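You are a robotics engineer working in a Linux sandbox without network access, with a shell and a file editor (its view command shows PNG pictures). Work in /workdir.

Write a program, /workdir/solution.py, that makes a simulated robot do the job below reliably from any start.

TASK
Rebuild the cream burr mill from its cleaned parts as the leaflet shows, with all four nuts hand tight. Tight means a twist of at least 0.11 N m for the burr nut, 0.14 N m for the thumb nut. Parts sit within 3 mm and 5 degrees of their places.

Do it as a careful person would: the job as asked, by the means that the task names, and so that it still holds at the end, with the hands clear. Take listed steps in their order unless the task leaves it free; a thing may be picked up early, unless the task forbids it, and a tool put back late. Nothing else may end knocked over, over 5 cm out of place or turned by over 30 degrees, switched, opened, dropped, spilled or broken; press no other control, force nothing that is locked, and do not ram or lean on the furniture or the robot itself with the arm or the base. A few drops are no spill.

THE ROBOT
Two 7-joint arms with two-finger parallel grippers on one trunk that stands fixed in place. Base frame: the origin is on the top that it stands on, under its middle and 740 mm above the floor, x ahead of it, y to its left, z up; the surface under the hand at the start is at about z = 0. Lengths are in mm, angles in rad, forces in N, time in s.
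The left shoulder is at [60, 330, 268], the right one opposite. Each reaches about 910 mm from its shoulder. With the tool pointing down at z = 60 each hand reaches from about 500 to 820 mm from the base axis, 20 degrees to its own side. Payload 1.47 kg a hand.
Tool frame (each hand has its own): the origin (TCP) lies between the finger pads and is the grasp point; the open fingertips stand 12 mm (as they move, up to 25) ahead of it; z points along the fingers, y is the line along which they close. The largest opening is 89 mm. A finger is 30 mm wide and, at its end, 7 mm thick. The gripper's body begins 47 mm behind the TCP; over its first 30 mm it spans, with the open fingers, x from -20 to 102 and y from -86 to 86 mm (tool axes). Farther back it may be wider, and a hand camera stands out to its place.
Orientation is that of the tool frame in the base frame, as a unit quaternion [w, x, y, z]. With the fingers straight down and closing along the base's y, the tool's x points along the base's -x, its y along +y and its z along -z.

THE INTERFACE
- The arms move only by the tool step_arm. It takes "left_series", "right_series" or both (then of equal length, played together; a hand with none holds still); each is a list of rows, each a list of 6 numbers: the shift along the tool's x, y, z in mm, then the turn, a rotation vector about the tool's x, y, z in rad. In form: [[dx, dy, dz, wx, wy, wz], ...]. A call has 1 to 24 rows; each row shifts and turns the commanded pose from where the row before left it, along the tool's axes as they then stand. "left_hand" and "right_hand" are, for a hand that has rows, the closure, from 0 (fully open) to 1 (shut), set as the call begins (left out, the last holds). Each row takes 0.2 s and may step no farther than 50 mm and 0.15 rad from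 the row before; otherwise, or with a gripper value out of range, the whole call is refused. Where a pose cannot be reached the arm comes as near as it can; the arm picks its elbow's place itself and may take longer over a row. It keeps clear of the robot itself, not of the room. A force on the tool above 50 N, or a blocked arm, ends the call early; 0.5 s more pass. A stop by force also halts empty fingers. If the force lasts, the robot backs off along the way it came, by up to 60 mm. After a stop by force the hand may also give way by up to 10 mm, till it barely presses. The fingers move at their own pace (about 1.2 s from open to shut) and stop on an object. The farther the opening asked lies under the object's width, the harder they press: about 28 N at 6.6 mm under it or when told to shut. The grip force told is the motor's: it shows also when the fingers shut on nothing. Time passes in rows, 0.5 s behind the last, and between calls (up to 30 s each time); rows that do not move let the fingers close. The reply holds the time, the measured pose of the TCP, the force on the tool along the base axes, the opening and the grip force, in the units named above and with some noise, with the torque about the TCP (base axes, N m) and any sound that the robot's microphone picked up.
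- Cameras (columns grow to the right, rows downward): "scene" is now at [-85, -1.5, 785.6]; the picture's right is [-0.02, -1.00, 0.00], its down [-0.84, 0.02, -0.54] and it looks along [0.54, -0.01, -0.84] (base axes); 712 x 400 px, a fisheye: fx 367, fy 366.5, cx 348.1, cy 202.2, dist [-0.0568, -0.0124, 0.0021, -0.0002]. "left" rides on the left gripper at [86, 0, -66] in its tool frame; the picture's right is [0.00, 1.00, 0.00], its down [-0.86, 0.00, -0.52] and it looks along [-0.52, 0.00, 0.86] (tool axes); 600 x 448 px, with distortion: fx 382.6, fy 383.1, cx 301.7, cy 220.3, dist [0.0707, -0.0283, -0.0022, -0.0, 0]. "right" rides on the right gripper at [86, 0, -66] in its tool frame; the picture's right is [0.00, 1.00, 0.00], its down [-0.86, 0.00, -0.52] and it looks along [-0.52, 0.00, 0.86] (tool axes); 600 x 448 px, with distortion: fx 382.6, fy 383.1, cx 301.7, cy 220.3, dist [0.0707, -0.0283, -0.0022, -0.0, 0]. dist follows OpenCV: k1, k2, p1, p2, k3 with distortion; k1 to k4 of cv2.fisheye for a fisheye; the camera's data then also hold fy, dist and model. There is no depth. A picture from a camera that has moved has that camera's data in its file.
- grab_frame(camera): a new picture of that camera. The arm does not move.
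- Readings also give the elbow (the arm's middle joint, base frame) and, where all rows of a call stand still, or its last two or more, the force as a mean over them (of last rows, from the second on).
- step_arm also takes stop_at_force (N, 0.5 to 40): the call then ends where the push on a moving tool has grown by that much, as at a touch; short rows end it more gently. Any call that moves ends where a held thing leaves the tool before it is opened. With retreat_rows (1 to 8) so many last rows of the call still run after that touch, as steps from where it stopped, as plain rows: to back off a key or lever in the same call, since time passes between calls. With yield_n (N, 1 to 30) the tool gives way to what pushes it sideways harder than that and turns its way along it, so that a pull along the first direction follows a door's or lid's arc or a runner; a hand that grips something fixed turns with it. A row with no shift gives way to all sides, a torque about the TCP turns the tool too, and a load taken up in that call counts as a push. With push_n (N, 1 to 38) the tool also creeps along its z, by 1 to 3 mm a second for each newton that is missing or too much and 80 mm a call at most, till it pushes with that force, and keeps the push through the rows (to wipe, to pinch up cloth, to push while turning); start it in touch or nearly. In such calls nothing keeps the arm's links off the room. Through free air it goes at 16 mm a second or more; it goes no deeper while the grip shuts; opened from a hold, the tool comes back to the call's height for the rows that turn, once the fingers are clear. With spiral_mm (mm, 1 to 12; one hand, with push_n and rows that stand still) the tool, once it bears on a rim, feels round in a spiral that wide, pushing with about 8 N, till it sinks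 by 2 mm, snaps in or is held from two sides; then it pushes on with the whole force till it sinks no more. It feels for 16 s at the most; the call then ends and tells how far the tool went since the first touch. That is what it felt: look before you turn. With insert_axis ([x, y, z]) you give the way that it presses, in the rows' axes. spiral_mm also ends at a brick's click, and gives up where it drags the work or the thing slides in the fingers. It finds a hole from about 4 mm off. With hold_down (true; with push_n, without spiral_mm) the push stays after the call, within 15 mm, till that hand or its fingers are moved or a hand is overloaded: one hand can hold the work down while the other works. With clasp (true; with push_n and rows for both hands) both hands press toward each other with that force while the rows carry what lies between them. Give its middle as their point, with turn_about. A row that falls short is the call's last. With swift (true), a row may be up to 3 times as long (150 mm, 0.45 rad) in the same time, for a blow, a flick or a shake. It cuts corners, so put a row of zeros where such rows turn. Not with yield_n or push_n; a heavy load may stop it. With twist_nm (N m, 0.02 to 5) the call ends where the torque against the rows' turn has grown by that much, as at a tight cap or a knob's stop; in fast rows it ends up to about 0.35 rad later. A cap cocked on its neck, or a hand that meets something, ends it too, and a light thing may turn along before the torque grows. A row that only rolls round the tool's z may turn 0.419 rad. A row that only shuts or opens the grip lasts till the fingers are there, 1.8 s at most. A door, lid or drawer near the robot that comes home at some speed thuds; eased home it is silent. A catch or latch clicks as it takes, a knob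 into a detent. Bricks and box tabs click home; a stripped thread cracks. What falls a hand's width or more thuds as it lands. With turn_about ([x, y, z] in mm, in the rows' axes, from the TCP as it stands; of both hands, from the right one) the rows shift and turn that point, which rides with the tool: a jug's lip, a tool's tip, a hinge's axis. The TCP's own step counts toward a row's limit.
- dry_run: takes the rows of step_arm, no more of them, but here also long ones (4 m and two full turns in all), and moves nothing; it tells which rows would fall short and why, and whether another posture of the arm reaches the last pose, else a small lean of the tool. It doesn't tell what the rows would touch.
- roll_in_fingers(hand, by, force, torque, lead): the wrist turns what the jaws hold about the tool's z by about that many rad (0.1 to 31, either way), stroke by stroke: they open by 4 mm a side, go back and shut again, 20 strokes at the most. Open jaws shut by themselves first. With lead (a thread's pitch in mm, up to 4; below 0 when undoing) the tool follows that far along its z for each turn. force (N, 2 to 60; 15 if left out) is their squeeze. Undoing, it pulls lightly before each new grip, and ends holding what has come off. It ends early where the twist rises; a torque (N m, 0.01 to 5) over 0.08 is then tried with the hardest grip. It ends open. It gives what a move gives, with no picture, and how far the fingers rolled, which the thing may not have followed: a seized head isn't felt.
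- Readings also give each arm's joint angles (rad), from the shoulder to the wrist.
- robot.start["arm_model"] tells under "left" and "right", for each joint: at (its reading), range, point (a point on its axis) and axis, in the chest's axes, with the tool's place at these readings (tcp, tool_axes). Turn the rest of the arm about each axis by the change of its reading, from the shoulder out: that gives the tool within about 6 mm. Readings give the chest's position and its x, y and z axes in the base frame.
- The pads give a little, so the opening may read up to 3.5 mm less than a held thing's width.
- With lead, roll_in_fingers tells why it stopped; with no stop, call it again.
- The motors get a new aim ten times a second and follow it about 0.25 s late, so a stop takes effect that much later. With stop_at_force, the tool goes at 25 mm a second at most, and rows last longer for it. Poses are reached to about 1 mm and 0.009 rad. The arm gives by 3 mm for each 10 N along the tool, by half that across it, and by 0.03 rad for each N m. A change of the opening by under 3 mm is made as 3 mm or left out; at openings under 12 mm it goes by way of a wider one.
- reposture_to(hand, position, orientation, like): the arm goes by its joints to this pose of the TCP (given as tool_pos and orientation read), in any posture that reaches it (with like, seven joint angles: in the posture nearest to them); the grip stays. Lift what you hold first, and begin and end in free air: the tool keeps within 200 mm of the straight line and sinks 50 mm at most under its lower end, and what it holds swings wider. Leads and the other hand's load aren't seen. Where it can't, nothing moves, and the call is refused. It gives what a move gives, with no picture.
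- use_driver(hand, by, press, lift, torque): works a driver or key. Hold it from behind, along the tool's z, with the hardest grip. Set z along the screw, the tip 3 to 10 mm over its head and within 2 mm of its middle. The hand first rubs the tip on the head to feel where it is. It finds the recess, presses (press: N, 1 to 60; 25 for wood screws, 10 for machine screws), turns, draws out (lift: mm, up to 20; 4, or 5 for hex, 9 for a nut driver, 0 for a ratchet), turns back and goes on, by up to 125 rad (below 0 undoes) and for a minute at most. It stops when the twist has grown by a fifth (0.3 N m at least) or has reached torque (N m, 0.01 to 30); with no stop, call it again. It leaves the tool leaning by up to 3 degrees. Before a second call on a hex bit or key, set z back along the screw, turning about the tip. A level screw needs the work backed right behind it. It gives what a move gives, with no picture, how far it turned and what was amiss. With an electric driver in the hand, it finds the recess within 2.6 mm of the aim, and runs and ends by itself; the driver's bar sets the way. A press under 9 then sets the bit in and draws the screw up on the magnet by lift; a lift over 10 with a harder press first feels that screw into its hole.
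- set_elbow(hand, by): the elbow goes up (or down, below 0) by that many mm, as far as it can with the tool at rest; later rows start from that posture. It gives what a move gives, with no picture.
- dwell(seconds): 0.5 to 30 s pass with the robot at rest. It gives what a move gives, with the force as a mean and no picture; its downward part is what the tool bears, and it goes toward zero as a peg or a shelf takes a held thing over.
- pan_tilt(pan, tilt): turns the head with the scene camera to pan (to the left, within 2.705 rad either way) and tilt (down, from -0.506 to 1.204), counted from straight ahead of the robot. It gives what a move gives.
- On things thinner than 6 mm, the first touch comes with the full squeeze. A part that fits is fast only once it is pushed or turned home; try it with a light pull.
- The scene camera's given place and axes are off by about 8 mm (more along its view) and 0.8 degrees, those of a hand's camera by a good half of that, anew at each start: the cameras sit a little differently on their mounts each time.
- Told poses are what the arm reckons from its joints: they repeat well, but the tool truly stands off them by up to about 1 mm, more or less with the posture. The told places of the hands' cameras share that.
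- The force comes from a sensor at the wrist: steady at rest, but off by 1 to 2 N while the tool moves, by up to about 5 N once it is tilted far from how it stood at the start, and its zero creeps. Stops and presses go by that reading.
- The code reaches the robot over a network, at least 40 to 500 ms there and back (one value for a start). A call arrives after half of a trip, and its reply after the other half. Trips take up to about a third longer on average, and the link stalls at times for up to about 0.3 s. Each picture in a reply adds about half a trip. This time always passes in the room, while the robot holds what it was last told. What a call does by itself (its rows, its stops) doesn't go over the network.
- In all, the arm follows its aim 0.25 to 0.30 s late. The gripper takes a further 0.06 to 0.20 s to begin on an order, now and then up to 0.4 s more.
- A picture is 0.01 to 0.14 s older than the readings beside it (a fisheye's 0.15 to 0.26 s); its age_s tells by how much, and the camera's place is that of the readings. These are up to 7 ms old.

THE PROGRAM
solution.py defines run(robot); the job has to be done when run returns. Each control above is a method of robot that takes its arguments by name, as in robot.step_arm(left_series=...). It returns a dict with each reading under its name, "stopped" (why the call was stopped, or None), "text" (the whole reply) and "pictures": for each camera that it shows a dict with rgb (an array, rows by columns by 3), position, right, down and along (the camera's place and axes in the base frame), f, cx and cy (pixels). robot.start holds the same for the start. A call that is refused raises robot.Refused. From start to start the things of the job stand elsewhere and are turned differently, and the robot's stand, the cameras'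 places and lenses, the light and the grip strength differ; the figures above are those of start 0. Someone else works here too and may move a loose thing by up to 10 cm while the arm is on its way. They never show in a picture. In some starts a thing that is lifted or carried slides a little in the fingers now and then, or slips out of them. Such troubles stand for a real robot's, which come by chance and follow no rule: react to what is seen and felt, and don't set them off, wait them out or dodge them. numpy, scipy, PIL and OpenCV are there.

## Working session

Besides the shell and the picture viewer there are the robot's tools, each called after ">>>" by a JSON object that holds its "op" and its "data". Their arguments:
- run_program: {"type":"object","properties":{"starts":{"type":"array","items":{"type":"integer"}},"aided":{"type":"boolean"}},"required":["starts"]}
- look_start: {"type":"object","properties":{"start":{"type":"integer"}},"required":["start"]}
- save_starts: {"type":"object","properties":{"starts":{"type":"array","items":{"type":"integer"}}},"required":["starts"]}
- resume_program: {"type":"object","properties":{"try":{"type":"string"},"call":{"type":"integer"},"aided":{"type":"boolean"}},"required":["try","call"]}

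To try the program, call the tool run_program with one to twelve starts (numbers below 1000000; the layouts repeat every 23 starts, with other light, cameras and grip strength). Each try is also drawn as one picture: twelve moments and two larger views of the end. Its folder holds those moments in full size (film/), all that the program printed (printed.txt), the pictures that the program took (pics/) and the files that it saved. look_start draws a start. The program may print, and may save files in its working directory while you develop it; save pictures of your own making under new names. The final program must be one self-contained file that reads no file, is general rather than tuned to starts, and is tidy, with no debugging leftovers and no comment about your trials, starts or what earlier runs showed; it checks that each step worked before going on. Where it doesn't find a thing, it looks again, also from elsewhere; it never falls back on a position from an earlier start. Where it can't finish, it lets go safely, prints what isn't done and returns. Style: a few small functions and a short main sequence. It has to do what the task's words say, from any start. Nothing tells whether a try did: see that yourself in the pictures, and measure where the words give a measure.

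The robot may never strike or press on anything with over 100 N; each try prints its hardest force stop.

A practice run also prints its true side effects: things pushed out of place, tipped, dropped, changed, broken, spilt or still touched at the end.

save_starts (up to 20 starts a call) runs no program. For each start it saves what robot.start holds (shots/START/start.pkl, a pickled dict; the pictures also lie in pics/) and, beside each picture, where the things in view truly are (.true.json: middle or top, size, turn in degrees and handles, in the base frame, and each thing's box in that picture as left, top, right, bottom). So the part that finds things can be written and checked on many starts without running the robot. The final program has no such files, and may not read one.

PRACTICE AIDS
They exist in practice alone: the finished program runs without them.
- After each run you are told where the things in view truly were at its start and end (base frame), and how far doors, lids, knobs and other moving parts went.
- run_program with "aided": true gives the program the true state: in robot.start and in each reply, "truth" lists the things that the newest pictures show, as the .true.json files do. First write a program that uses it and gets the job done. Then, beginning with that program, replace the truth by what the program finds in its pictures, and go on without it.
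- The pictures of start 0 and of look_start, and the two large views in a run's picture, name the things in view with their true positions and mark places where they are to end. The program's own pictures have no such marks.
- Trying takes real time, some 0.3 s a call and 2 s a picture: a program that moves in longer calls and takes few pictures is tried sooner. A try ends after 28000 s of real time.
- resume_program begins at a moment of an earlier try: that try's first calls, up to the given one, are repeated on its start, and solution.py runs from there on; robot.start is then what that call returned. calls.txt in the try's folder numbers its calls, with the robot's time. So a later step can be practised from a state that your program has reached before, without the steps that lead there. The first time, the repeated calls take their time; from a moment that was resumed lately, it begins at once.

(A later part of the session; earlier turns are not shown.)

```bash
cd /workdir && wc -l src/* && cat src/k_hand.py
```

```text
    71 src/a_head.py
   137 src/b_arm.py
   268 src/c_parts.py
   183 src/d_pic.py
   140 src/e_room.py
   205 src/f_bot.py
   124 src/g_match.py
    79 src/h_survey.py
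   150 src/i_find.py
   165 src/j_plan.py
   456 src/k_hand.py
   139 src/l_main.py
  2117 total
# ---------------------------------------------------------------- taking parts and setting them down

IN_FINGERS = np.array([0.3, 0.3, 1.5, 0.0, 0.0, 0.02])


def close_look(bot, hand, part):
    """A picture of a part at the fingers, with what may stand before it."""
    picture = bot.look(hand)
    picture.blind = picture.covered([picture.fingers], 5)
    near = [t for t in [bot.mill] + bot.mounted + bot.loose
            if apart(t, part) < t.kind.radius + 90 and t.place[2] + t.kind.height > part.place[2]]
    picture.screens = [t for t in near if t.kind is not part.kind or apart(t, part) > 9]
    return picture


@contextmanager
def working(bot, reach, away=None):
    """Takes the hand to where its work begins; whatever happens then, it ends by drawing straight back as far."""
    hand, (start, axes) = reach.hand, tool_pose(reach.hand, reach.posture)
    away, there = -axes[:, 2] if away is None else away, False
    try:
        bot.go(hand, reach.posture, reach.thing.place)
        there = True
        yield
    except Blocked:
        bot.shunned[hand].append(reach.posture)
        raise
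    finally:
        for _ in range(3 * there):
            here = bot.pose(hand)[0]
            if (start - here) @ away < 3 or not bot.slide(hand, here + (start - here) @ away * away, stop_at_force=10):
                break
            let_go(bot, hand)


def let_go(bot, hand):
    bot.grip(hand, min(bot.gap(hand) + 8, 89))
    bot.grips[hand] = None


def squeeze(bot, hand, width, spare=0.0):
    bot.grip(hand, width - 9)
    if not -2.5 < bot.gap(hand) - width < 2.5 + spare:
        bot.grip(hand, max(width, bot.gap(hand)) + 8)
        bot.grips[hand] = None
        raise Trouble("it is not between the fingers")


def check_held(bot, hand):
    if not bot.grips[hand] or bot.now[f"{hand}_gripper_force"] < 5:
        bot.grips[hand] = None
        raise Trouble("it has slipped out of the fingers")


def verified(picture, seen, part):
    """What was seen in the part's stead, in that one of its like turns which is nearest to the part's."""
    if support(picture, seen)[0] < 0.12 or colour_match(picture, seen) < 0.002:
        raise Trouble("it is not where it was")
    period = 2 * PI / seen.kind.alike
    return seen.turned(np.round(wrap(part.yaw - seen.yaw) / period) * period)


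def spotted(bot, hand, part, reach):
    """The part where the hand's camera shows it, within reach pixels of where it was thought to be."""
    picture = close_look(bot, hand, part)
    if support(picture, part)[1] < 0.3:
        return part
    yaws = (-0.2, 0.0, 0.2) if part.kind.fallen and part.kind.alike < 24 else None
    return verified(picture, best_stance(picture, part, around(picture.project(part.middle), reach), yaws), part)


def examined(bot, hand, part):
    """How the part lies, from pictures on three sides: the camera circles it as the tool rolls."""
    back, on = free_sweep(bot, hand, [], (15,))
    pictures = []
    for angle in (back, on - back, -on):
        if roll(bot, hand, angle, stop_at_force=10)[1]:
            raise Blocked("the hand met something")
        pictures.append(close_look(bot, hand, part))
    seen = likeliest(pictures, part)
    return verified(max(pictures, key=lambda p: support(p, seen)[0]), seen, part)


def take(bot, part, reach):
    """Picks a part up from the table."""
    hand, seen, hold = reach.hand, reach.thing, reach.hold
    bot.last_seen, wide = part.place, opening(hold.gap(part.kind))
    bot.grip(hand, min(bot.gap(hand), wide))
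    with working(bot, reach):
        bot.grip(hand, wide)
        bot.loose.remove(part)
        if part.kind.proper in bot.upset:
            seen = examined(bot, hand, seen)
        for back in (max(part.kind.height - (hold.tips or part.kind.tips), 10) + 8, 0.0):
            seen = spotted(bot, hand, seen, 10 if seen.kind.fallen else 25)
            if seen.kind is not part.kind or apart(seen, part) > 12 or abs(wrap(seen.yaw - reach.thing.yaw)) > 0.3:
                bot.loose.append(seen)
                raise Misjudged("it stands otherwise than it seemed")
            position, axes = tool_for(seen, hold.grip(part.kind))
            bot.settle(hand, position - (back + 3) * axes[:, 2], axes)
        bot.slide(hand, position, axes, step=1.5, stop_at_force=4)
        seen = spotted(bot, hand, seen, 6)
        squeeze(bot, hand, hold.gap(part.kind), hold.spare)
        position, axes = bot.pose(hand)
        seen = replace(seen, place=seen.place + (position - seen.place) @ axes[:, 1] * axes[:, 1])
        with suppress(Trouble):
            seen = spotted(bot, hand, seen, 8)
        bot.holds(hand, seen)
    check_held(bot, hand)


def as_shown(picture, part):
    """The held part, moved where the picture clearly shows it so: slid in the fingers, or tipped between them."""
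    pin, pads = picture.fingers.axes[:, 1] @ part.axes, UP * (part.kind.tips + part.kind.height) / 2
    play = IN_FINGERS + 0.03 * np.r_[0, 0, 0, np.abs(pin)]
    slid = [fitted(part.moved((0, 0, -drop, 0, 0, 0)), [picture], IN_FINGERS, (2.5, 1.5))
            for drop in np.arange(-4.5, max(part.kind.height - part.kind.tips, 10), 1.5)]
    tipped = [fitted(part.moved(np.r_[np.cross(pads, pin), pin] * angle), [picture], play, (2.5, 1.5, 1.5))
              for angle in np.r_[-6:0, 1:7] * 0.05 if part.kind.radius > 20]
    best = max(slid + tipped, key=lambda t: support(picture, t)[0] - 0.04 * (t in tipped))
    unmoved = support(picture, fitted(part, [picture], 0.2 * IN_FINGERS, (1.5, 1.5)))[0]
    return best if support(picture, best)[0] > max(0.22, 1.35 * unmoved + 0.03) else part


def check_grip(bot, hand):
    """Makes sure that the part is still in the fingers and measures how it sits there; gives the picture."""
    check_held(bot, hand)
    picture = close_look(bot, hand, bot.held(hand))
    bot.holds(hand, as_shown(picture, bot.held(hand)))
    return picture


def lower(bot, hand, height, force=4):
    """Lowers the held part gently till it bears on something or its foot is at this height; gives its foot's height."""
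    bot.slide(hand, bot.pose(hand)[0] + (height - bot.held(hand).place[2]) * UP, step=1.5, stop_at_force=force)
    return bot.held(hand).place[2]


def bring(bot, hand, thing):
    """Moves the held part through free air till it stands as this thing does."""
    bot.settle(hand, *tool_for(thing, bot.grips[hand]))


def raised(thing, height):
    return replace(thing, place=np.r_[thing.place[:2], height])


def set_down(bot, reach):
    hand = reach.hand
    with working(bot, reach):
        check_held(bot, hand)
        bring(bot, hand, raised(reach.thing, 14.0))
        if lower(bot, hand, -7.0) > 10:
            raise Blocked("the spot on the table is not free")
        bot.loose.append(raised(reach.thing, 0.0))
        let_go(bot, hand)


def put_aside(bot, hand):
    """Sets what the hand holds down at a free spot."""
    check_held(bot, hand)
    for spot in free_spots(bot, bot.held(hand))[:60]:
        there = Thing(bot.grips[hand].kind, spot)
        leave = reach_table(bot, hand, None, there, 14.0, turns=np.arange(12) * PI / 6)
        if leave.cost < 2.5:
            return set_down(bot, leave)
    raise Trouble("there is no free spot for it")


def move_aside(bot, part):
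    reach = best_of(table_reaches(bot, part, leaning_holds(part.kind)))
    take(bot, part, reach)
    put_aside(bot, reach.hand)


def stand_up(bot, part):
    """Takes a fallen part with the hand leaning one way, and sets it down leaning the other.

    That is a little short of a quarter turn, and the part tips over the rest: from its side onto its foot.
    """
    hold = Hold(PI / 2, -4.5, 0.3, spare=10 * (part.kind.proper is CHUTE))
    reaches = table_reaches(bot, part, [hold])
    if not reaches:
        pick, put = required(relay(bot, table_reaches(bot, part, leaning_holds(part.kind)), hold))
        take(bot, part, pick)
        return set_down(bot, put)
    hand, itself = reaches[0].hand, part.kind.fallen
    take(bot, part, reaches[0])
    held, axes = bot.grips[hand], downward(0.0, -0.95).T
    foot, up = held.at(itself.place), axes[:, 2]
    lowest = min((held.at(prism.corners) @ up).min() for prism in part.kind.prisms)
    bot.grips[hand] = Thing(itself.kind, foot + (lowest - foot @ up) * up, axes)
    put_aside(bot, hand)


# ---------------------------------------------------------------- putting parts on the mill

NEAR_SEAT = np.array([3.0, 3.0, 3.0, 0.0, 0.0, 0.03])
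DIP_IN = np.array([  # a wide part's way into a close fit: shifts along and across its lean, height over the rim, lean
    (-2, 0, 5, 1), (-2, 0, 3, 1), (-2, 0, 1.5, 1), (-2, 0, 0.5, 1), (-2, 0, -0.3, 1),  # its low edge dips in
    (-1, 0, -0.3, 1), (0, 0.7, -0.3, 1), (0.8, -0.7, -0.3, 1), (1.3, 0, -0.3, 1), (1.3, 0, -0.5, 1),  # and meets the wall
    (1.3, 1, -1, 1), (1.3, 1, -1.3, 1), (1.3, -1, -1.7, 1), (1.3, -1, -2.1, 1), (1.3, 0.9, -2.5, 1), (1.2, 0.9, -3, 1),
    (1, -0.7, -3.5, 0.85), (0.6, 0, -4, 0.7), (0.2, 0, -4.5, 0.4), (0, 0, -5, 0.15), (0, 0, -5, 0)]) * (1, 1, 1, 0.07)


def screened(pictures, things):
    """Copies of the pictures that are blind where these things show."""
    copies = [copy(picture) for picture in pictures]
    for picture in copies:
        picture.blind = picture.blind | picture.covered(things, 8)
    return copies


def measure_mill(bot, pictures, near):
    """Measures where the mill stands, most exactly at a point in its own frame."""
    bare = screened(pictures, bot.mounted)
    mill = fitted(bot.mill, bare, NEAR_SEAT, (12, 8, 5, 3, 2, 1.5) if len(pictures) == 1 else (4, 2.5, 1.5))
    if support(bare[-1], mill)[0] < 0.1:
        raise Trouble("the mill is not where it was")
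    sight = mill.at(near) - bare[-1].camera()[0]  # along which a picture tells least
    bot.mill = replace(mill, place=mill.place - sight * mill.place[2] / min(sight[2], -50))
    bot.mill.place[2] = 0


def locate(bot, step, pictures):
    """The step's seat as the pictures show it."""
    measure_mill(bot, pictures, step.seat)
    seat = step.seated(bot.mill)
    if step.guide:
        guide = next(done.seated(bot.mill) for done in bot.done if done.kind is step.guide)
        clear = screened(pictures, [thing for thing in bot.mounted if thing.kind in (BURR_NUT, THUMB_NUT)])
        seen = best_shift(clear[0], guide, around(clear[0].project(guide.middle), 6))[1]
        seen = fitted(seen, clear, np.array([2, 2, 0.7, *[0.02 * (step.guide is TUBE)] * 2, 0.02]))
        seat.place += seen.at(step.guide.height * UP) - guide.at(step.guide.height * UP)
    return seat


def shift_mill(bot, goal):
    """Takes the bare mill by its ring and moves it just over the table."""
    reach = best_of(table_reaches(bot, bot.mill, MILL_HOLDS))
    hand, ring = reach.hand, MILL.tips * UP
    bot.grip(hand, opening(MILL.width))
    with working(bot, reach):
        for back in (45.0, 0.0):
            measure_mill(bot, [bot.look(hand)], ring)
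            position, axes = tool_for(bot.mill, reach.hold.grip(MILL))
            bot.settle(hand, position + back * UP, axes)
        squeeze(bot, hand, MILL.width)
        there = position + goal.place - bot.mill.place
        bot.follow(hand, [(point, axes) for point in np.r_[np.linspace(position, there, 14) + 3 * UP, [there + UP, there]]])
        bot.mill = raised(replace(bot.mill, place=bot.mill.place + bot.pose(hand)[0] - position), 0.0)
        bot.grip(hand, opening(MILL.width))
    measure_mill(bot, [bot.look(hand)], ring)


def aim(bot, hand, step, twist):
    """Brings the held part close over its seat, looking twice on the way; gives the seat."""
    pictures = []
    for above in (14.0, 4.0):
        pictures += screened([check_grip(bot, hand)], [bot.held(hand)])
        seat = locate(bot, step, pictures).moved((0, -3.0 * (step.kind is CHUTE), 0, 0, 0, twist))
        if bot.held(hand).place[2] > step.entry + 30:
            bring(bot, hand, raised(seat, bot.held(hand).place[2]))
        bring(bot, hand, raised(seat, step.entry + above))
    return seat


def lay_against_face(bot, hand):
    """Brings the held part's back to just off the mill's front."""
    inward = bot.mill.axes[:, 1]
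    if not bot.slide(hand, bot.pose(hand)[0] + 10 * inward, step=0.5, stop_at_force=3):
        raise Trouble("the mill's front was not felt")
    bot.slide(hand, bot.pose(hand)[0] - 0.7 * inward)


def dip_in(bot, hand, step, seat):
    """Starts a wide part in its close fit leaning, low edge first: set down flat it would catch on the rim and tip."""
    guide = next(done for done in bot.done if done.kind is step.guide)
    rim = seat.place + (guide.seat[2] + guide.kind.height - step.seat[2]) * UP
    low = unit(bot.pose(hand)[1][:, 0] * (1, 1, 0)) * (1 if bot.grips[hand].axes[0, 2] < 0 else -1)
    across, toward_wall = np.cross(UP, low), -low if step.kind.radius > guide.kind.radius else low
    poses = [tool_for(Thing(step.kind, rim + x * toward_wall + y * across + z * UP,
                            Rotation.from_rotvec(lean * across).as_matrix() @ seat.axes), bot.grips[hand])
             for x, y, z, lean in DIP_IN]
    bot.settle(hand, *poses[0])
    alone = bot.weight(hand)
    bot.follow(hand, poses[1:], stop_at_force=14)
    check_grip(bot, hand)
    part = bot.held(hand)
    if part.place[2] + 25 * np.sin(part.tilt) > rim[2] - 1.2:
        bot.slide(hand, bot.pose(hand)[0] + 6 * UP, step=2)
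        if not step.press or bot.weight(hand) < alone + 0.75:  # a push fit that lifts its guide has taken hold
            raise Trouble("it has caught on the rim")


def sink(bot, hand, step):
    """Lowers the part till it rests; where it bears on a rim or binds, the hand feels round for the way in."""
    halfway = (step.entry + step.rest) / 2
    down, foot = min(step.rest + 3.5, halfway), lower(bot, hand, step.rest - 5)
    for spiral in () if step.guide else (3, 5):
        if foot < down:
            break
        before, entered = foot, foot < step.entry - 6
        bot.call("step_arm", **{f"{hand}_series": [[0.0] * 6] * 6}, push_n=8, spiral_mm=3 if entered else spiral,
                 insert_axis=(-UP @ bot.pose(hand)[1]).tolist())
        foot = lower(bot, hand, step.rest - 5)
        if entered and foot > before - 2:
            break
    check_held(bot, hand)
    if foot > down:
        check_grip(bot, hand)
    if bot.held(hand).place[2] > halfway:
        raise Trouble("it does not go in")


def insert(bot, reach, step):
    """Lowers the held part into its seat, and gives that; if it does not go in, lifts it and aims anew."""
    hand, twist, bot.at_seat = reach.hand, reach.thing.yaw - bot.mill.yaw, True
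    for tries_left in (2, 1, 0):
        seat = aim(bot, hand, step, twist)
        try:
            if step.kind is CHUTE:
                lay_against_face(bot, hand)
            if step.guide:
                dip_in(bot, hand, step, seat)
            if step.press:
                lower(bot, hand, step.rest - 5, 8)
            else:
                sink(bot, hand, step)
            return seat
        except Trouble:
            if not tries_left or not bot.grips[hand] or bot.slide(
                    hand, bot.pose(hand)[0] + (step.entry + 20 - bot.held(hand).place[2]) * UP, step=5, stop_at_force=12):
                raise


def as_seated(picture, part, highest=9.0):
    """The part where the picture shows it on the mill: it may sit high, or lean."""
    tries = [fitted(part.moved((0, 0, rise, *lean, 0)), [picture], np.array([1, 1, 2, 0.04, 0.04, 0.03]))
             for rise in np.arange(0, highest + 1, 3) for lean in np.r_[[(0, 0)], 0.05 * CIRCLE[::6, :2]]]
    return max(tries, key=lambda t: support(picture, t)[0])


def take_again(bot, reach, step):
    """Takes hold of a part that has been left on the mill, lowers it if it sits high, and gives its seat."""
    hand = reach.hand
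    bot.grip(hand, step.kind.width + 10)
    seat = locate(bot, step, [bot.look(hand)]).turned(reach.thing.yaw - bot.mill.yaw)
    part = raised(seat, as_seated(close_look(bot, hand, seat), seat, step.entry - step.seat[2]).place[2])
    position, axes = tool_for(part, reach.hold.grip(step.kind))
    bot.settle(hand, np.r_[position[:2], bot.pose(hand)[0][2]], axes)
    bot.settle(hand, position, axes)
    squeeze(bot, hand, step.kind.width)
    bot.holds(hand, part)
    bot.at_seat = True
    if not step.press and part.place[2] > step.rest + 1.5:
        sink(bot, hand, step)
    return seat


def press_home(bot, hand, step, seat):
    """Presses a push fit with the fingertips, harder each time, till the camera shows it home."""
    (gap, height), axes = step.press, bot.pose(hand)[1]
    upright, to_tool = downward(np.arctan2(-axes[0, 1], axes[1, 1])), fingertip(gap) * UP
    home = np.r_[seat.place[:2], step.seat[2] + height] + to_tool
    for tried, force in enumerate((24, 32, 38, None)):
        for _ in range(2):  # the first call may end where the part leaves the fingers
            bot.slide(hand, np.r_[bot.pose(hand)[0][:2], home[2] + 18], upright, step=5)
        bot.grip(hand, gap)
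        seen = as_seated(close_look(bot, hand, seat), seat)
        if tried and seen.place[2] < step.seat[2] + 2 and seen.tilt < 0.05:
            return
        if not force:
            raise Trouble("it does not go home")
        top = seen.at(height * UP) + to_tool
        bot.settle(hand, top + 5 * UP, upright)
        way = np.r_[np.linspace(top + 4 * UP, home - 5 * UP, 16), home - np.outer(np.arange(6, 14), UP)]
        bot.follow(hand, [(point, upright) for point in way], stop_at_force=force)
        if bot.gap(hand) > gap + 4:
            let_go(bot, hand)


def check_seat(bot, hand, part):
    """Makes sure that the camera does not show the part clearly higher than its seat, or askew."""
    picture = close_look(bot, hand, part)
    seen, right = as_seated(picture, part), fitted(part, [picture], np.array([1, 1, 0.5, 0.01, 0.01, 0.02]))
    if ((seen.middle[2] > part.middle[2] + 3 or seen.tilt > 0.1)
            and support(picture, seen)[0] > max(0.25, 1.4 * support(picture, right)[0] + 0.05)):
        raise Trouble("it does not sit right")
    return seen, right


def fit(bot, reach, step):
    """Puts the held part in its seat; with an empty hand, finishes that for a part that was left there."""
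    hand = reach.hand
    with working(bot, reach, UP):
        seat = (insert if bot.grips[hand] else take_again)(bot, reach, step)
        try:
            if step.twist:
                screw_down(bot, hand, step)
        finally:
            let_go(bot, hand)
        if step.press:
            press_home(bot, hand, step, seat)
    check_seat(bot, hand, replace(step.seated(bot.mill), axes=seat.axes))
    bot.done.append(step)
    bot.at_seat = False


# ---------------------------------------------------------------- nuts

def free_sweep(bot, hand, touching, margins):
    """How far the tool may roll back and on from where it stands, with the first margin that leaves a good stroke."""
    q = bot.joints(hand) + np.outer(np.arange(-24, 25) * 0.1 * MIRROR[hand][1], np.eye(7)[6])
    clear = bot.space(hand, bot.gap(hand) + 8, touching).clearance(q, hand_low=True)
    for margin in margins:
        free = (joint_room(q) > 0.04) & (np.abs(q[:, 6]) < 2.9) & (clear > margin)
        back, on = -0.1 * np.argmin(np.r_[free[23::-1], 0]), 0.1 * np.argmin(np.r_[free[25:], 0])
        if on - back > 1.1:
            break
    return max(back, min(on - 2.4, -1.2)), min(on, max(back + 2.4, 1.2))


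def roll(bot, hand, angle, pace=0.4, first=(), **options):
    """Rolls the tool about its z, clockwise from above; gives how far it went, and whether it was stopped."""
    count, before = min(int(abs(angle) / pace) + 1, 22), bot.pose(hand)[1]
    rows = [*first] + [[0, 0, 0, 0, 0, angle / count]] * count
    stopped = bot.call("step_arm", **{f"{hand}_series": rows}, **options)["stopped"]
    return wrap(Rotation.from_matrix(before.T @ bot.pose(hand)[1]).as_rotvec()[2] - angle / 2) + angle / 2, stopped


def screw_down(bot, hand, step):
    """Turns a nut on, stroke by stroke, till two strokes in a row meet more than the twist that it needs."""
    kind, (back, on) = step.kind, free_sweep(bot, hand, [bot.mill] + bot.mounted, (12, *MARGINS, -3))
    if on - back < 0.5:
        raise Blocked("there is no room to turn it")
    lowest = bot.pose(hand)[0][2] - bot.held(hand).place[2] + step.seat[2]
    to_go = 2 * PI * step.thread / step.lead
    angle, firm, idle = 0.0, 0, 0.0
    while to_go > -8 * PI:
        went, snug = (0.0, True) if firm else roll(bot, hand, on - angle, twist_nm=0.12)
        if snug:
            more, tight = roll(bot, hand, np.clip(on - angle - went, 0.05, 0.8), pace=0.04, twist_nm=step.twist + 0.06)
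            tight = tight or abs(bot.now[f"{hand}_ft_torque"][2] - idle) > step.twist + 0.02
            went, firm = went + more, firm + 1 if tight else 0
            if firm == 2:
                return
        to_go -= max(went, 0.5)
        down = np.clip(bot.pose(hand)[0][2] - lowest, 0, went * step.lead / (2 * PI))
        roll(bot, hand, back - angle - went, first=([0.0] * 6, [0, 0, down, 0, 0, 0]),
             **{f"{hand}_hand": 1 - (kind.width + 8) / 89})
        angle, idle = back, bot.now[f"{hand}_ft_torque"][2]
        squeeze(bot, hand, kind.width)
    raise Trouble("it does not come tight")
```

```bash
cd /workdir && cat src/l_main.py && cat src/c_parts.py
```

```text
# ---------------------------------------------------------------- the job

def calibrate(bot, hand, pictures):
    """Measures how a hand's camera sits, taking more pictures with it as long as its fingers don't show well."""
    cells = table_cells(bot.room)
    cells = cells[np.linalg.norm((cells - SHOULDER[hand])[:, :2], axis=1) < 500]
    for _ in range(4):
        own = [picture for picture in pictures if picture.hand == hand]
        if len(own) >= 4:
            with suppress(Trouble):
                bot.mount[hand][:] = mount_from_fingers(own)
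                return
        pictures += photograph(bot, cells, hands=[hand])


def missing(bot):
    """The parts that are still to be put on and that are not known to be anywhere."""
    at_hand = Counter(thing.kind.proper for thing in bot.loose + list(filter(None, bot.grips.values())))
    return Counter(step.kind for step in STEPS if step not in bot.done) - at_hand


def look_for_parts(bot, pictures):
    for thing in bot.things:
        hide(pictures, thing)
    bot.loose += find_parts(pictures, bot.room, missing(bot), bot.things, bot.upset)


def survey(bot, pictures):
    """Finds the mill and all parts anew from these pictures, and takes more from elsewhere while any is missing."""
    if not pictures:
        raise Trouble("no hand gets a view of the table")
    bot.leaflet = bot.leaflet or find_large(LEAFLET, pictures, bot.room)
    hide(pictures, bot.leaflet)
    bot.mill = find_large(MILL, pictures, bot.room, bot.mill)
    bot.call("pan_tilt", pan=float(np.arctan2(bot.mill.place[1], bot.mill.place[0] + 85)), tilt=0.9)
    cells = table_cells(bot.room)
    for height, anew in ((400.0, False), (360.0, True), (320.0, False), (None, None)):
        bot.loose = []
        look_for_parts(bot, pictures)
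        bot.room.unknown = 45.0
        if not missing(bot) or not height:
            return
        pictures += photograph(bot, cells if anew else left_out(cells, pictures), height)


def recover(bot, kind, thorough):
    """Empties the hands and looks for what is missing: round where it was, then if need be all over the table."""
    places = [bot.last_seen] + [bot.pose(hand)[0] * (1, 1, 0) for hand in HANDS if bot.pose(hand)[0][2] < 400]
    for hand in HANDS:
        with suppress(Trouble):
            check_held(bot, hand)
            bot.at_seat = False
            put_aside(bot, hand)
    cells = table_cells(bot.room)
    if kind in missing(bot) and not bot.at_seat and bot.last_seen is not None:
        look_for_parts(bot, photograph(bot, cells[cdist(cells, places).min(1) < 140], 360.0))
    if thorough or not bot.at_seat and not any(part.kind.proper is kind for part in bot.loose):
        survey(bot, photograph(bot, cells))


def make_room(bot):
    """Shifts the mill a little if it stands so close to an arm's base that no hand gets at a seat or a part."""
    goal = roomier_place(bot)
    for _ in range(10):
        if apart(bot.mill, goal) < 8:
            return
        part = next((part for part in bot.loose if distance_from(goal, [part]) < 20), None)
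        with attempt(bot, (part or bot.mill).kind.proper, thorough=False):
            move_aside(bot, part) if part else shift_mill(bot, goal)


@contextmanager
def attempt(bot, kind, thorough):
    """If the work with this kind of part fails, makes things ready for another try."""
    try:
        yield
    except FAILURES as trouble:
        print(f"{kind.name}: {trouble}; trying again")
        bot.upset.add(kind)
        with suppress(*FAILURES):
            recover(bot, kind, thorough)


def carry_out(bot, step):
    """Takes a part of the step's kind to its seat, by way of a spot on the table if need be."""
    for hand in HANDS:
        if bot.grips[hand]:
            put_aside(bot, hand)
    if bot.at_seat:
        bot.at_seat = False
        return fit(bot, best_of(seat_reaches(bot, step)), step)
    for _ in range(8):
        part = min((p for p in bot.loose if p.kind.proper is step.kind), key=lambda p: apart(p, bot.mill), default=None)
        if not part:
            raise Trouble("it is not to be seen")
        with suppress(Misjudged):
            if neighbour := in_the_way(bot, part):
                move_aside(bot, neighbour)
            elif part.kind.fallen:
                stand_up(bot, part)
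            else:
                pick, put = plan(bot, part, step)
                take(bot, part, pick)
                if put.thing.place[2] > 0:
                    return fit(bot, put, step)
                set_down(bot, put)
    raise Trouble("no hand gets it to its seat")


def assemble(bot):
    for step in STEPS[len(bot.done):]:
        bot.shunned = {hand: [] for hand in HANDS}
        for tries in range(1, 10):
            with attempt(bot, step.kind, thorough=tries % 4 == 0):
                carry_out(bot, step)
                break
        else:
            return


def run(robot):
    bot = Bot(robot)
    try:
        bot.room = Room(look_round(bot))
        pictures = photograph(bot, table_cells(bot.room))
        for hand in HANDS:
            calibrate(bot, hand, pictures)
        survey(bot, pictures)
        make_room(bot)
        assemble(bot)
    except FAILURES as trouble:
        print(trouble)
    for hand in HANDS:
        with suppress(Trouble):
            put_aside(bot, hand)
    with suppress(Trouble):
        bot.go("left", bot.rest("left", FAR))
    left = [step.kind.name for step in STEPS if step not in bot.done]
    print("Not done: " + ", ".join(left) if left else "The mill is rebuilt.")
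# ---------------------------------------------------------------- the parts and their places

CIRCLE = turn(2, np.arange(36) * PI / 18)[:, :, 0]
LYING = np.roll(np.eye(3), 1, 0)  # axes of a prism that runs along x, with its outline given in y and z


def strung(starts, ends, spacing):
    """Evenly spaced points along a row of lines, and the lines' direction at each."""
    reach = np.r_[0, np.cumsum(np.linalg.norm(ends - starts, axis=1))]
    marks = np.arange(spacing / 2, reach[-1], spacing)
    line = np.searchsorted(reach, marks) - 1
    along = unit(ends - starts)[line]
    return starts[line] + (marks - reach[line])[:, None] * along, along


class Prism:
    """The hull of circles round some corners, drawn up from low to high.

    Its radius, and that of a hole through it, may be given as a pair: at the foot and at the top.
    """

    def __init__(self, radius, low, high, hole=0.0, corners=((0, 0),), axes=np.eye(3)):
        self.heights, self.holes, self.axes = np.array([low, high]), np.broadcast_to(hole, 2), axes
        self.radius, self.centres, self.middle = radius, np.array(corners), np.r_[np.mean(corners, 0), 0]
        rims = [(np.insert(np.array(corners, float), 2, z, 1)[:, None] + r * CIRCLE).reshape(-1, 3)
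                for r, z in zip(np.broadcast_to(radius, 2), self.heights)]
        self.foot, self.top = (rim[ConvexHull(rims[0][:, :2]).vertices] @ axes.T for rim in rims)
        self.corners = np.vstack([self.foot, self.top])
        along = unit(np.roll(self.foot, -1, 0) - self.foot)
        self.sharp = (along * np.roll(along, 1, 0)).sum(1) < 0.95
        self.normals = np.vstack([unit(np.cross(along, self.top - self.foot)), -axes[:, 2], axes[:, 2]])
        self.offsets = (self.corners @ self.normals.T).max(0)
        bores = [(self.middle + z * UP + r * CIRCLE) @ axes.T for r, z in zip(self.holes, self.heights) if r]
        self.rims = [self.foot, self.top] + bores * (3 if 3 < max(self.holes) < 5 else 1)  # a dark bore shows best of all

    def placed(self, place, axes):
        """A copy that is turned to these axes and then shifted."""
        x, y, z = place @ axes @ self.axes
        return Prism(self.radius, *(self.heights + z), self.holes, self.centres + (x, y), axes @ self.axes)

    def edges(self, eye, spacing):
        """Points and directions of its rims, of its sharp sides and of those that the eye's rays graze."""
        facing = (self.normals @ eye > self.offsets)[:-2]
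        sides = self.sharp | (facing != np.roll(facing, 1))
        return strung(np.vstack(self.rims + [self.foot[sides]]),
                      np.vstack([np.roll(rim, -1, 0) for rim in self.rims] + [self.top[sides]]), spacing)

    def hides(self, points, eye, skin=0.25):
        rays = eye - points
        toward = rays @ self.normals.T + 1e-9
        meet = (self.offsets - skin - points @ self.normals.T) / toward
        enter, leave = np.where(toward < 0, meet, 0).max(1, initial=0), np.where(toward > 0, meet, 1).min(1, initial=1)
        ends = (points + np.stack([enter, leave])[..., None] * rays) @ self.axes - self.middle
        in_hole = np.hypot(ends[..., 0], ends[..., 1]) < np.interp(ends[..., 2], self.heights, self.holes) + skin
        return (enter < leave) & ~in_hole.all(0)


def slab(half_x, near, far, low, high, corner=0.0):
    return Prism(corner, low, high, 0, [(x * (half_x - corner), y) for x in (-1, 1) for y in (near + corner, far - corner)])


@dataclass(frozen=True, eq=False)
class Kind:
    """A part's shape, and where the fingers take it: how far apart, and with their tips how high over its foot."""
    name: str
    radius: float
    height: float
    prisms: list
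    colour: tuple = ()  # its blueness, greenness and brightness against the table's
    width: float = 0.0
    tips: float = 0.0
    alike: int = 24  # the number of its turns that are as good as each other
    fallen: "Thing" = None  # for a part on its side: the part itself, in this kind's frame

    @property
    def proper(self):
        return self.fallen.kind if self.fallen else self


STUD_ANGLES = np.radians([90, 210, 330])
STUDS = [(44 * np.cos(a), 44 * np.sin(a)) for a in STUD_ANGLES]
MILL = Kind("mill", 62, 171, [
    slab(61.9, -130.3, 63.9, 0, 12.4, 16.7), slab(55.9, -55.9, 57.9, 12.4, 124.6, 14.2),
    Prism(30.3, 124.6, 140.3, 27.7), Prism(4, 124.6, 171), *(Prism(3, 124.6, 158, 0, [at]) for at in STUDS),
    Prism(31, 12.4, 17.8, 28.5, [(0, -94.2)])], width=60.6, tips=129, alike=1)
LEAFLET = Kind("leaflet", 210, 265, [Prism(0, -210, 210, 0, [(-96, 0), (97, 0), (57, 265)], LYING)], alike=1)
CUP = Kind("dosing cup", 27, 52, [Prism(27, 0, 52, (0, 24.1))], (-0.22, 0, 0.08), 54, 40)
CHUTE = Kind("chute", 27, 34, [
    slab(16, 19.2, 23.2, 0, 34),
    Prism(0, -11, 11, 0, [(-22.8, 0), (-4, 0), (19.2, 10), (19.2, 32), (1.2, 28), (-22.8, 12)], LYING)],
    (-0.96, -0.36, -0.47), 22, 12, alike=1)
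SWEEPER = Kind("sweeper wheel", 24.5, 14, [Prism(24.5, 0, 2.8), Prism(8.9, 2.8, 14, 4.2)], (-0.26, 0, 0.19), 17.5, 8.5)
CONE = Kind("cone burr", 16, 20, [Prism((16.2, 10.3), 0, 20, 4.3)], (-0.09, 0, -0.32), 32, 1.8)
BURR_NUT = Kind("burr nut", 10.5, 17, [Prism(10.5, 0, 14.3, (4.2, 0)), Prism((10.5, 9.1), 14.3, 17)], (-0.83, -0.31, -0.43), 20.7, 6)
SPACER = Kind("spacer", 7, 16, [Prism(6.8, 0, 16, 4.2)], (-0.62, 0.11, -0.3), 13, 5)
CARRIER = Kind("burr carrier", 53, 16, [
    Prism(33.7, 0, 5.7, 20), Prism(29, 5.7, 16, 24.6), *(Prism(9.2, 0, 5.7, 3.5, [at]) for at in STUDS)],
    (-0.09, 0, -0.62), 58, 7.5, alike=3)
THUMB_NUT = Kind("thumb nut", 11, 25, [Prism(7.8, 0, 13.5, 2), Prism(10.8, 13.5, 25, 2)], (-0.18, 0, 0.1), 22, 17)
RING_BURR = Kind("ring burr", 24.5, 22, [Prism(24.4, 0, 22, (17.5, 21))], (-0.05, 0, -0.39), 49, 14.5)
TUBE = Kind("bean tube", 29, 70, [Prism(29, 0, 10.5, 26), Prism(29, 10.5, 70, 26)], (-0.14, 0, -0.42), 57.5, 40)
STOPPER = Kind("stopper", 29, 30, [
    Prism(24.5, 0, 8.7), Prism(29.2, 8.7, 15), Prism((29.2, 28.1), 15, 16), Prism(10, 16, 28.2), Prism((10, 7.9), 28.2, 30)],
    (-0.47, -0.04, -0.5), 20, 19)


def block(middle, yaw, half, top, corner=0.0):
    """Something that stands on the table: a rectangle with round corners, up to a height."""
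    return [*middle[:2], yaw, half[0] - corner, half[1] - corner, corner, top]


@dataclass(eq=False)
class Thing:
    """A thing in the room; its place is the middle of its foot."""
    kind: Kind
    place: np.ndarray
    axes: np.ndarray = field(default_factory=lambda: np.eye(3))

    @property
    def yaw(self):
        return np.arctan2(self.axes[1, 0], self.axes[0, 0])

    @property
    def tilt(self):
        return np.arccos(min(self.axes[2, 2], 1))

    @property
    def middle(self):
        return self.at((0, 0, self.kind.height / 2))

    @property
    def proper(self):
        """The part itself, also if this is one of its fallen stances."""
        itself = self.kind.fallen
        return Thing(itself.kind, self.at(itself.place), self.axes @ itself.axes) if itself else self

    def moved(self, by):
        """A copy, shifted along and turned about its own axes."""
        return Thing(self.kind, self.at(by[:3]), self.axes @ Rotation.from_rotvec(by[3:]).as_matrix())

    def turned(self, angle):
        return self.moved((0, 0, 0, 0, 0, angle))

    def at(self, points):
        return self.place + np.asarray(points, float) @ self.axes.T

    def hides(self, points, eye):
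        """Whether it stands between these points and the eye."""
        points, eye = (points - self.place) @ self.axes, (eye - self.place) @ self.axes
        return np.any([prism.hides(points, eye) for prism in self.kind.prisms], 0)

    def edges(self, eye, fineness=1.0):
        """Points and directions, in its own frame, of the edges that show from the eye."""
        spacing = fineness * (1.5 + self.kind.radius / 25)
        edges = [prism.edges((eye - self.place) @ self.axes, spacing) for prism in self.kind.prisms]
        points, along = (np.vstack(x) for x in zip(*edges))
        shown = ~self.hides(self.at(points), eye)
        return points[shown], along[shown]

    def blocks(self):
        if self.kind is MILL:
            return [block(self.at((0, -33, 0)), self.yaw, (62, 97), 18, 16),
                    block(self.at((0, -3, 0)), self.yaw, (56, 61), 125, 14), block(self.place, 0, (47, 47), 171, 47)]
        if self.kind is LEAFLET:
            return [block(self.at((0, (y + 97) / 2, 0)), self.yaw, (210, (97 - y) / 2), min(265, 1.75 * (y + 112)))
                    for y in range(-96, 50, 16)]
        radius = self.kind.radius
        return [block(self.place, 0, (radius, radius), self.place[2] + self.kind.height, radius)]


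def at_rest(kind, tilt, spin=0.0, width=None):
    """A part as it lies when it has been spun about its axis and then tipped over toward -y; angles in degrees."""
    axes = turn(0, np.radians(tilt)) @ turn(2, np.radians(spin))
    corners = np.vstack([prism.corners for prism in kind.prisms]) @ axes.T
    size = np.ptp(corners, axis=0)
    place = -corners.min(0) - size * (0.5, 0.5, 0)
    return Kind(kind.name, np.hypot(*(corners + place).T[:2]).max(), size[2],
                [prism.placed(place, axes) for prism in kind.prisms], kind.colour, width or size[0],
                max(size[2] / 2 - 15, 0.5), kind.alike if tilt == 180 else 1 + (kind is SPACER), Thing(kind, place, axes))


FALLEN = [*(at_rest(kind, 90) for kind in (CUP, BURR_NUT, SPACER, THUMB_NUT, RING_BURR, TUBE)),
          *(at_rest(kind, 180) for kind in (CUP, SWEEPER, CONE, BURR_NUT, THUMB_NUT, RING_BURR, TUBE, STOPPER)),
          at_rest(CONE, 116), at_rest(THUMB_NUT, 77), at_rest(STOPPER, 148), *(at_rest(CHUTE, 90, a, 46) for a in (83, -83)),
          *(at_rest(CHUTE, tilt, 180, 22) for tilt in (90, 198, 213))]


def stances(kind):
    return [kind] + [stance for stance in FALLEN if stance.proper is kind]


def blocks_of(things):
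    return [b for thing in things for b in thing.blocks()]


def apart(a, b):
    return np.linalg.norm((a.place - b.place)[:2])


@dataclass(frozen=True)
class Hold:
    """How the tool stands on a part: its turn about the part's axis, the part's offset along its x, and its lean."""
    yaw: float = 0.0
    offset: float = 0.0
    pitch: float = 0.0
    turns: tuple = tuple(np.arange(24) * PI / 12)  # of the part in its seat, that leave room for the fingers
    width: float = 0.0  # this and the tips' height where they are not those of the part's kind
    tips: float = 0.0
    spare: float = 0.0  # by which the part may prove wider between the fingers

    def gap(self, kind):
        return self.width or kind.width

    def grip(self, kind):
        """The part in the tool's frame."""
        axes, sine = downward(self.yaw, self.pitch).T, np.sin(self.pitch)
        between_tips = np.array([self.offset, 0, fingertip(self.gap(kind))])
        return Thing(kind, between_tips - axes[:, 2] * ((self.tips or kind.tips) + 15 * abs(sine) - self.offset * sine), axes)


def tool_for(thing, grip):
    """The tool's position and axes with which a gripped part stands as this thing does."""
    axes = thing.axes @ grip.axes.T
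    return thing.place - axes @ grip.place, axes


def shifted(yaw, offset, turns):
    """The two holds that close across a direction, with the fingers shifted along it."""
    return Hold(yaw, offset, 0.0, turns), Hold(yaw + PI, -offset, 0.0, turns)


@dataclass(frozen=True, eq=False)
class Step:
    """A part's seat in the mill's frame, and the holds with which it can be put there."""
    kind: Kind
    seat: tuple
    entry: float  # the height of its foot where it meets what guides it
    holds: tuple = (Hold(),)
    twist: float = 0.0  # that a nut needs to be tight, in N m
    lead: float = 0.0  # of a nut's thread
    thread: float = 0.0  # how far a nut has to be screwed down
    guide: Kind = None  # for a wide, close fit: the part that it slides into or over
    press: tuple = ()  # for a push fit: the fingers' gap to press it home, and the height over its foot where they bear

    @property
    def rest(self):
        """The height of its foot where it sinks no more without being turned."""
        return self.seat[2] + self.thread

    def seated(self, mill):
        return Thing(self.kind, mill.at(self.seat), mill.axes)


THIRDS = (0.0, 2 * PI / 3, -2 * PI / 3)
STEPS = [
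    Step(CUP, (0, -94.2, 14.0), 18, (Hold(PI / 2, turns=(0.0, -0.15, 0.15, -0.3, 0.3)),)),
    Step(CHUTE, (0, -79.6, 76.5), 102, (Hold(PI / 2, -3.5, 0.0, (0.0,)), Hold(-PI / 2, 3.5, -0.15, (0.0,)))),
    Step(SWEEPER, (0, 0, 124.6), 171),
    Step(CONE, (0, 0, 138.6), 171),
    Step(BURR_NUT, (0, 0, 158.6), 171, twist=0.11, lead=1.25, thread=7.9),
    *(Step(SPACER, (*stud, 124.6), 158, shifted(angle, 5.5, (0.0, -0.25, 0.25))) for stud, angle in zip(STUDS, STUD_ANGLES)),
    Step(CARRIER, (0, 0, 140.6), 158, shifted(PI / 2, 3.0, THIRDS)),
    *(Step(THUMB_NUT, (*stud, 146.6), 158, twist=0.14, lead=0.8, thread=3.0) for stud in STUDS),
    Step(RING_BURR, (0, 0, 146.6), 176, shifted(PI / 2, 7.5, THIRDS), guide=CARRIER),
    Step(TUBE, (0, 0, 156.6), 176, guide=RING_BURR, press=(51, 70)),
    Step(STOPPER, (0, 0, 218.6), 227, guide=TUBE, press=(30, 16))]
```

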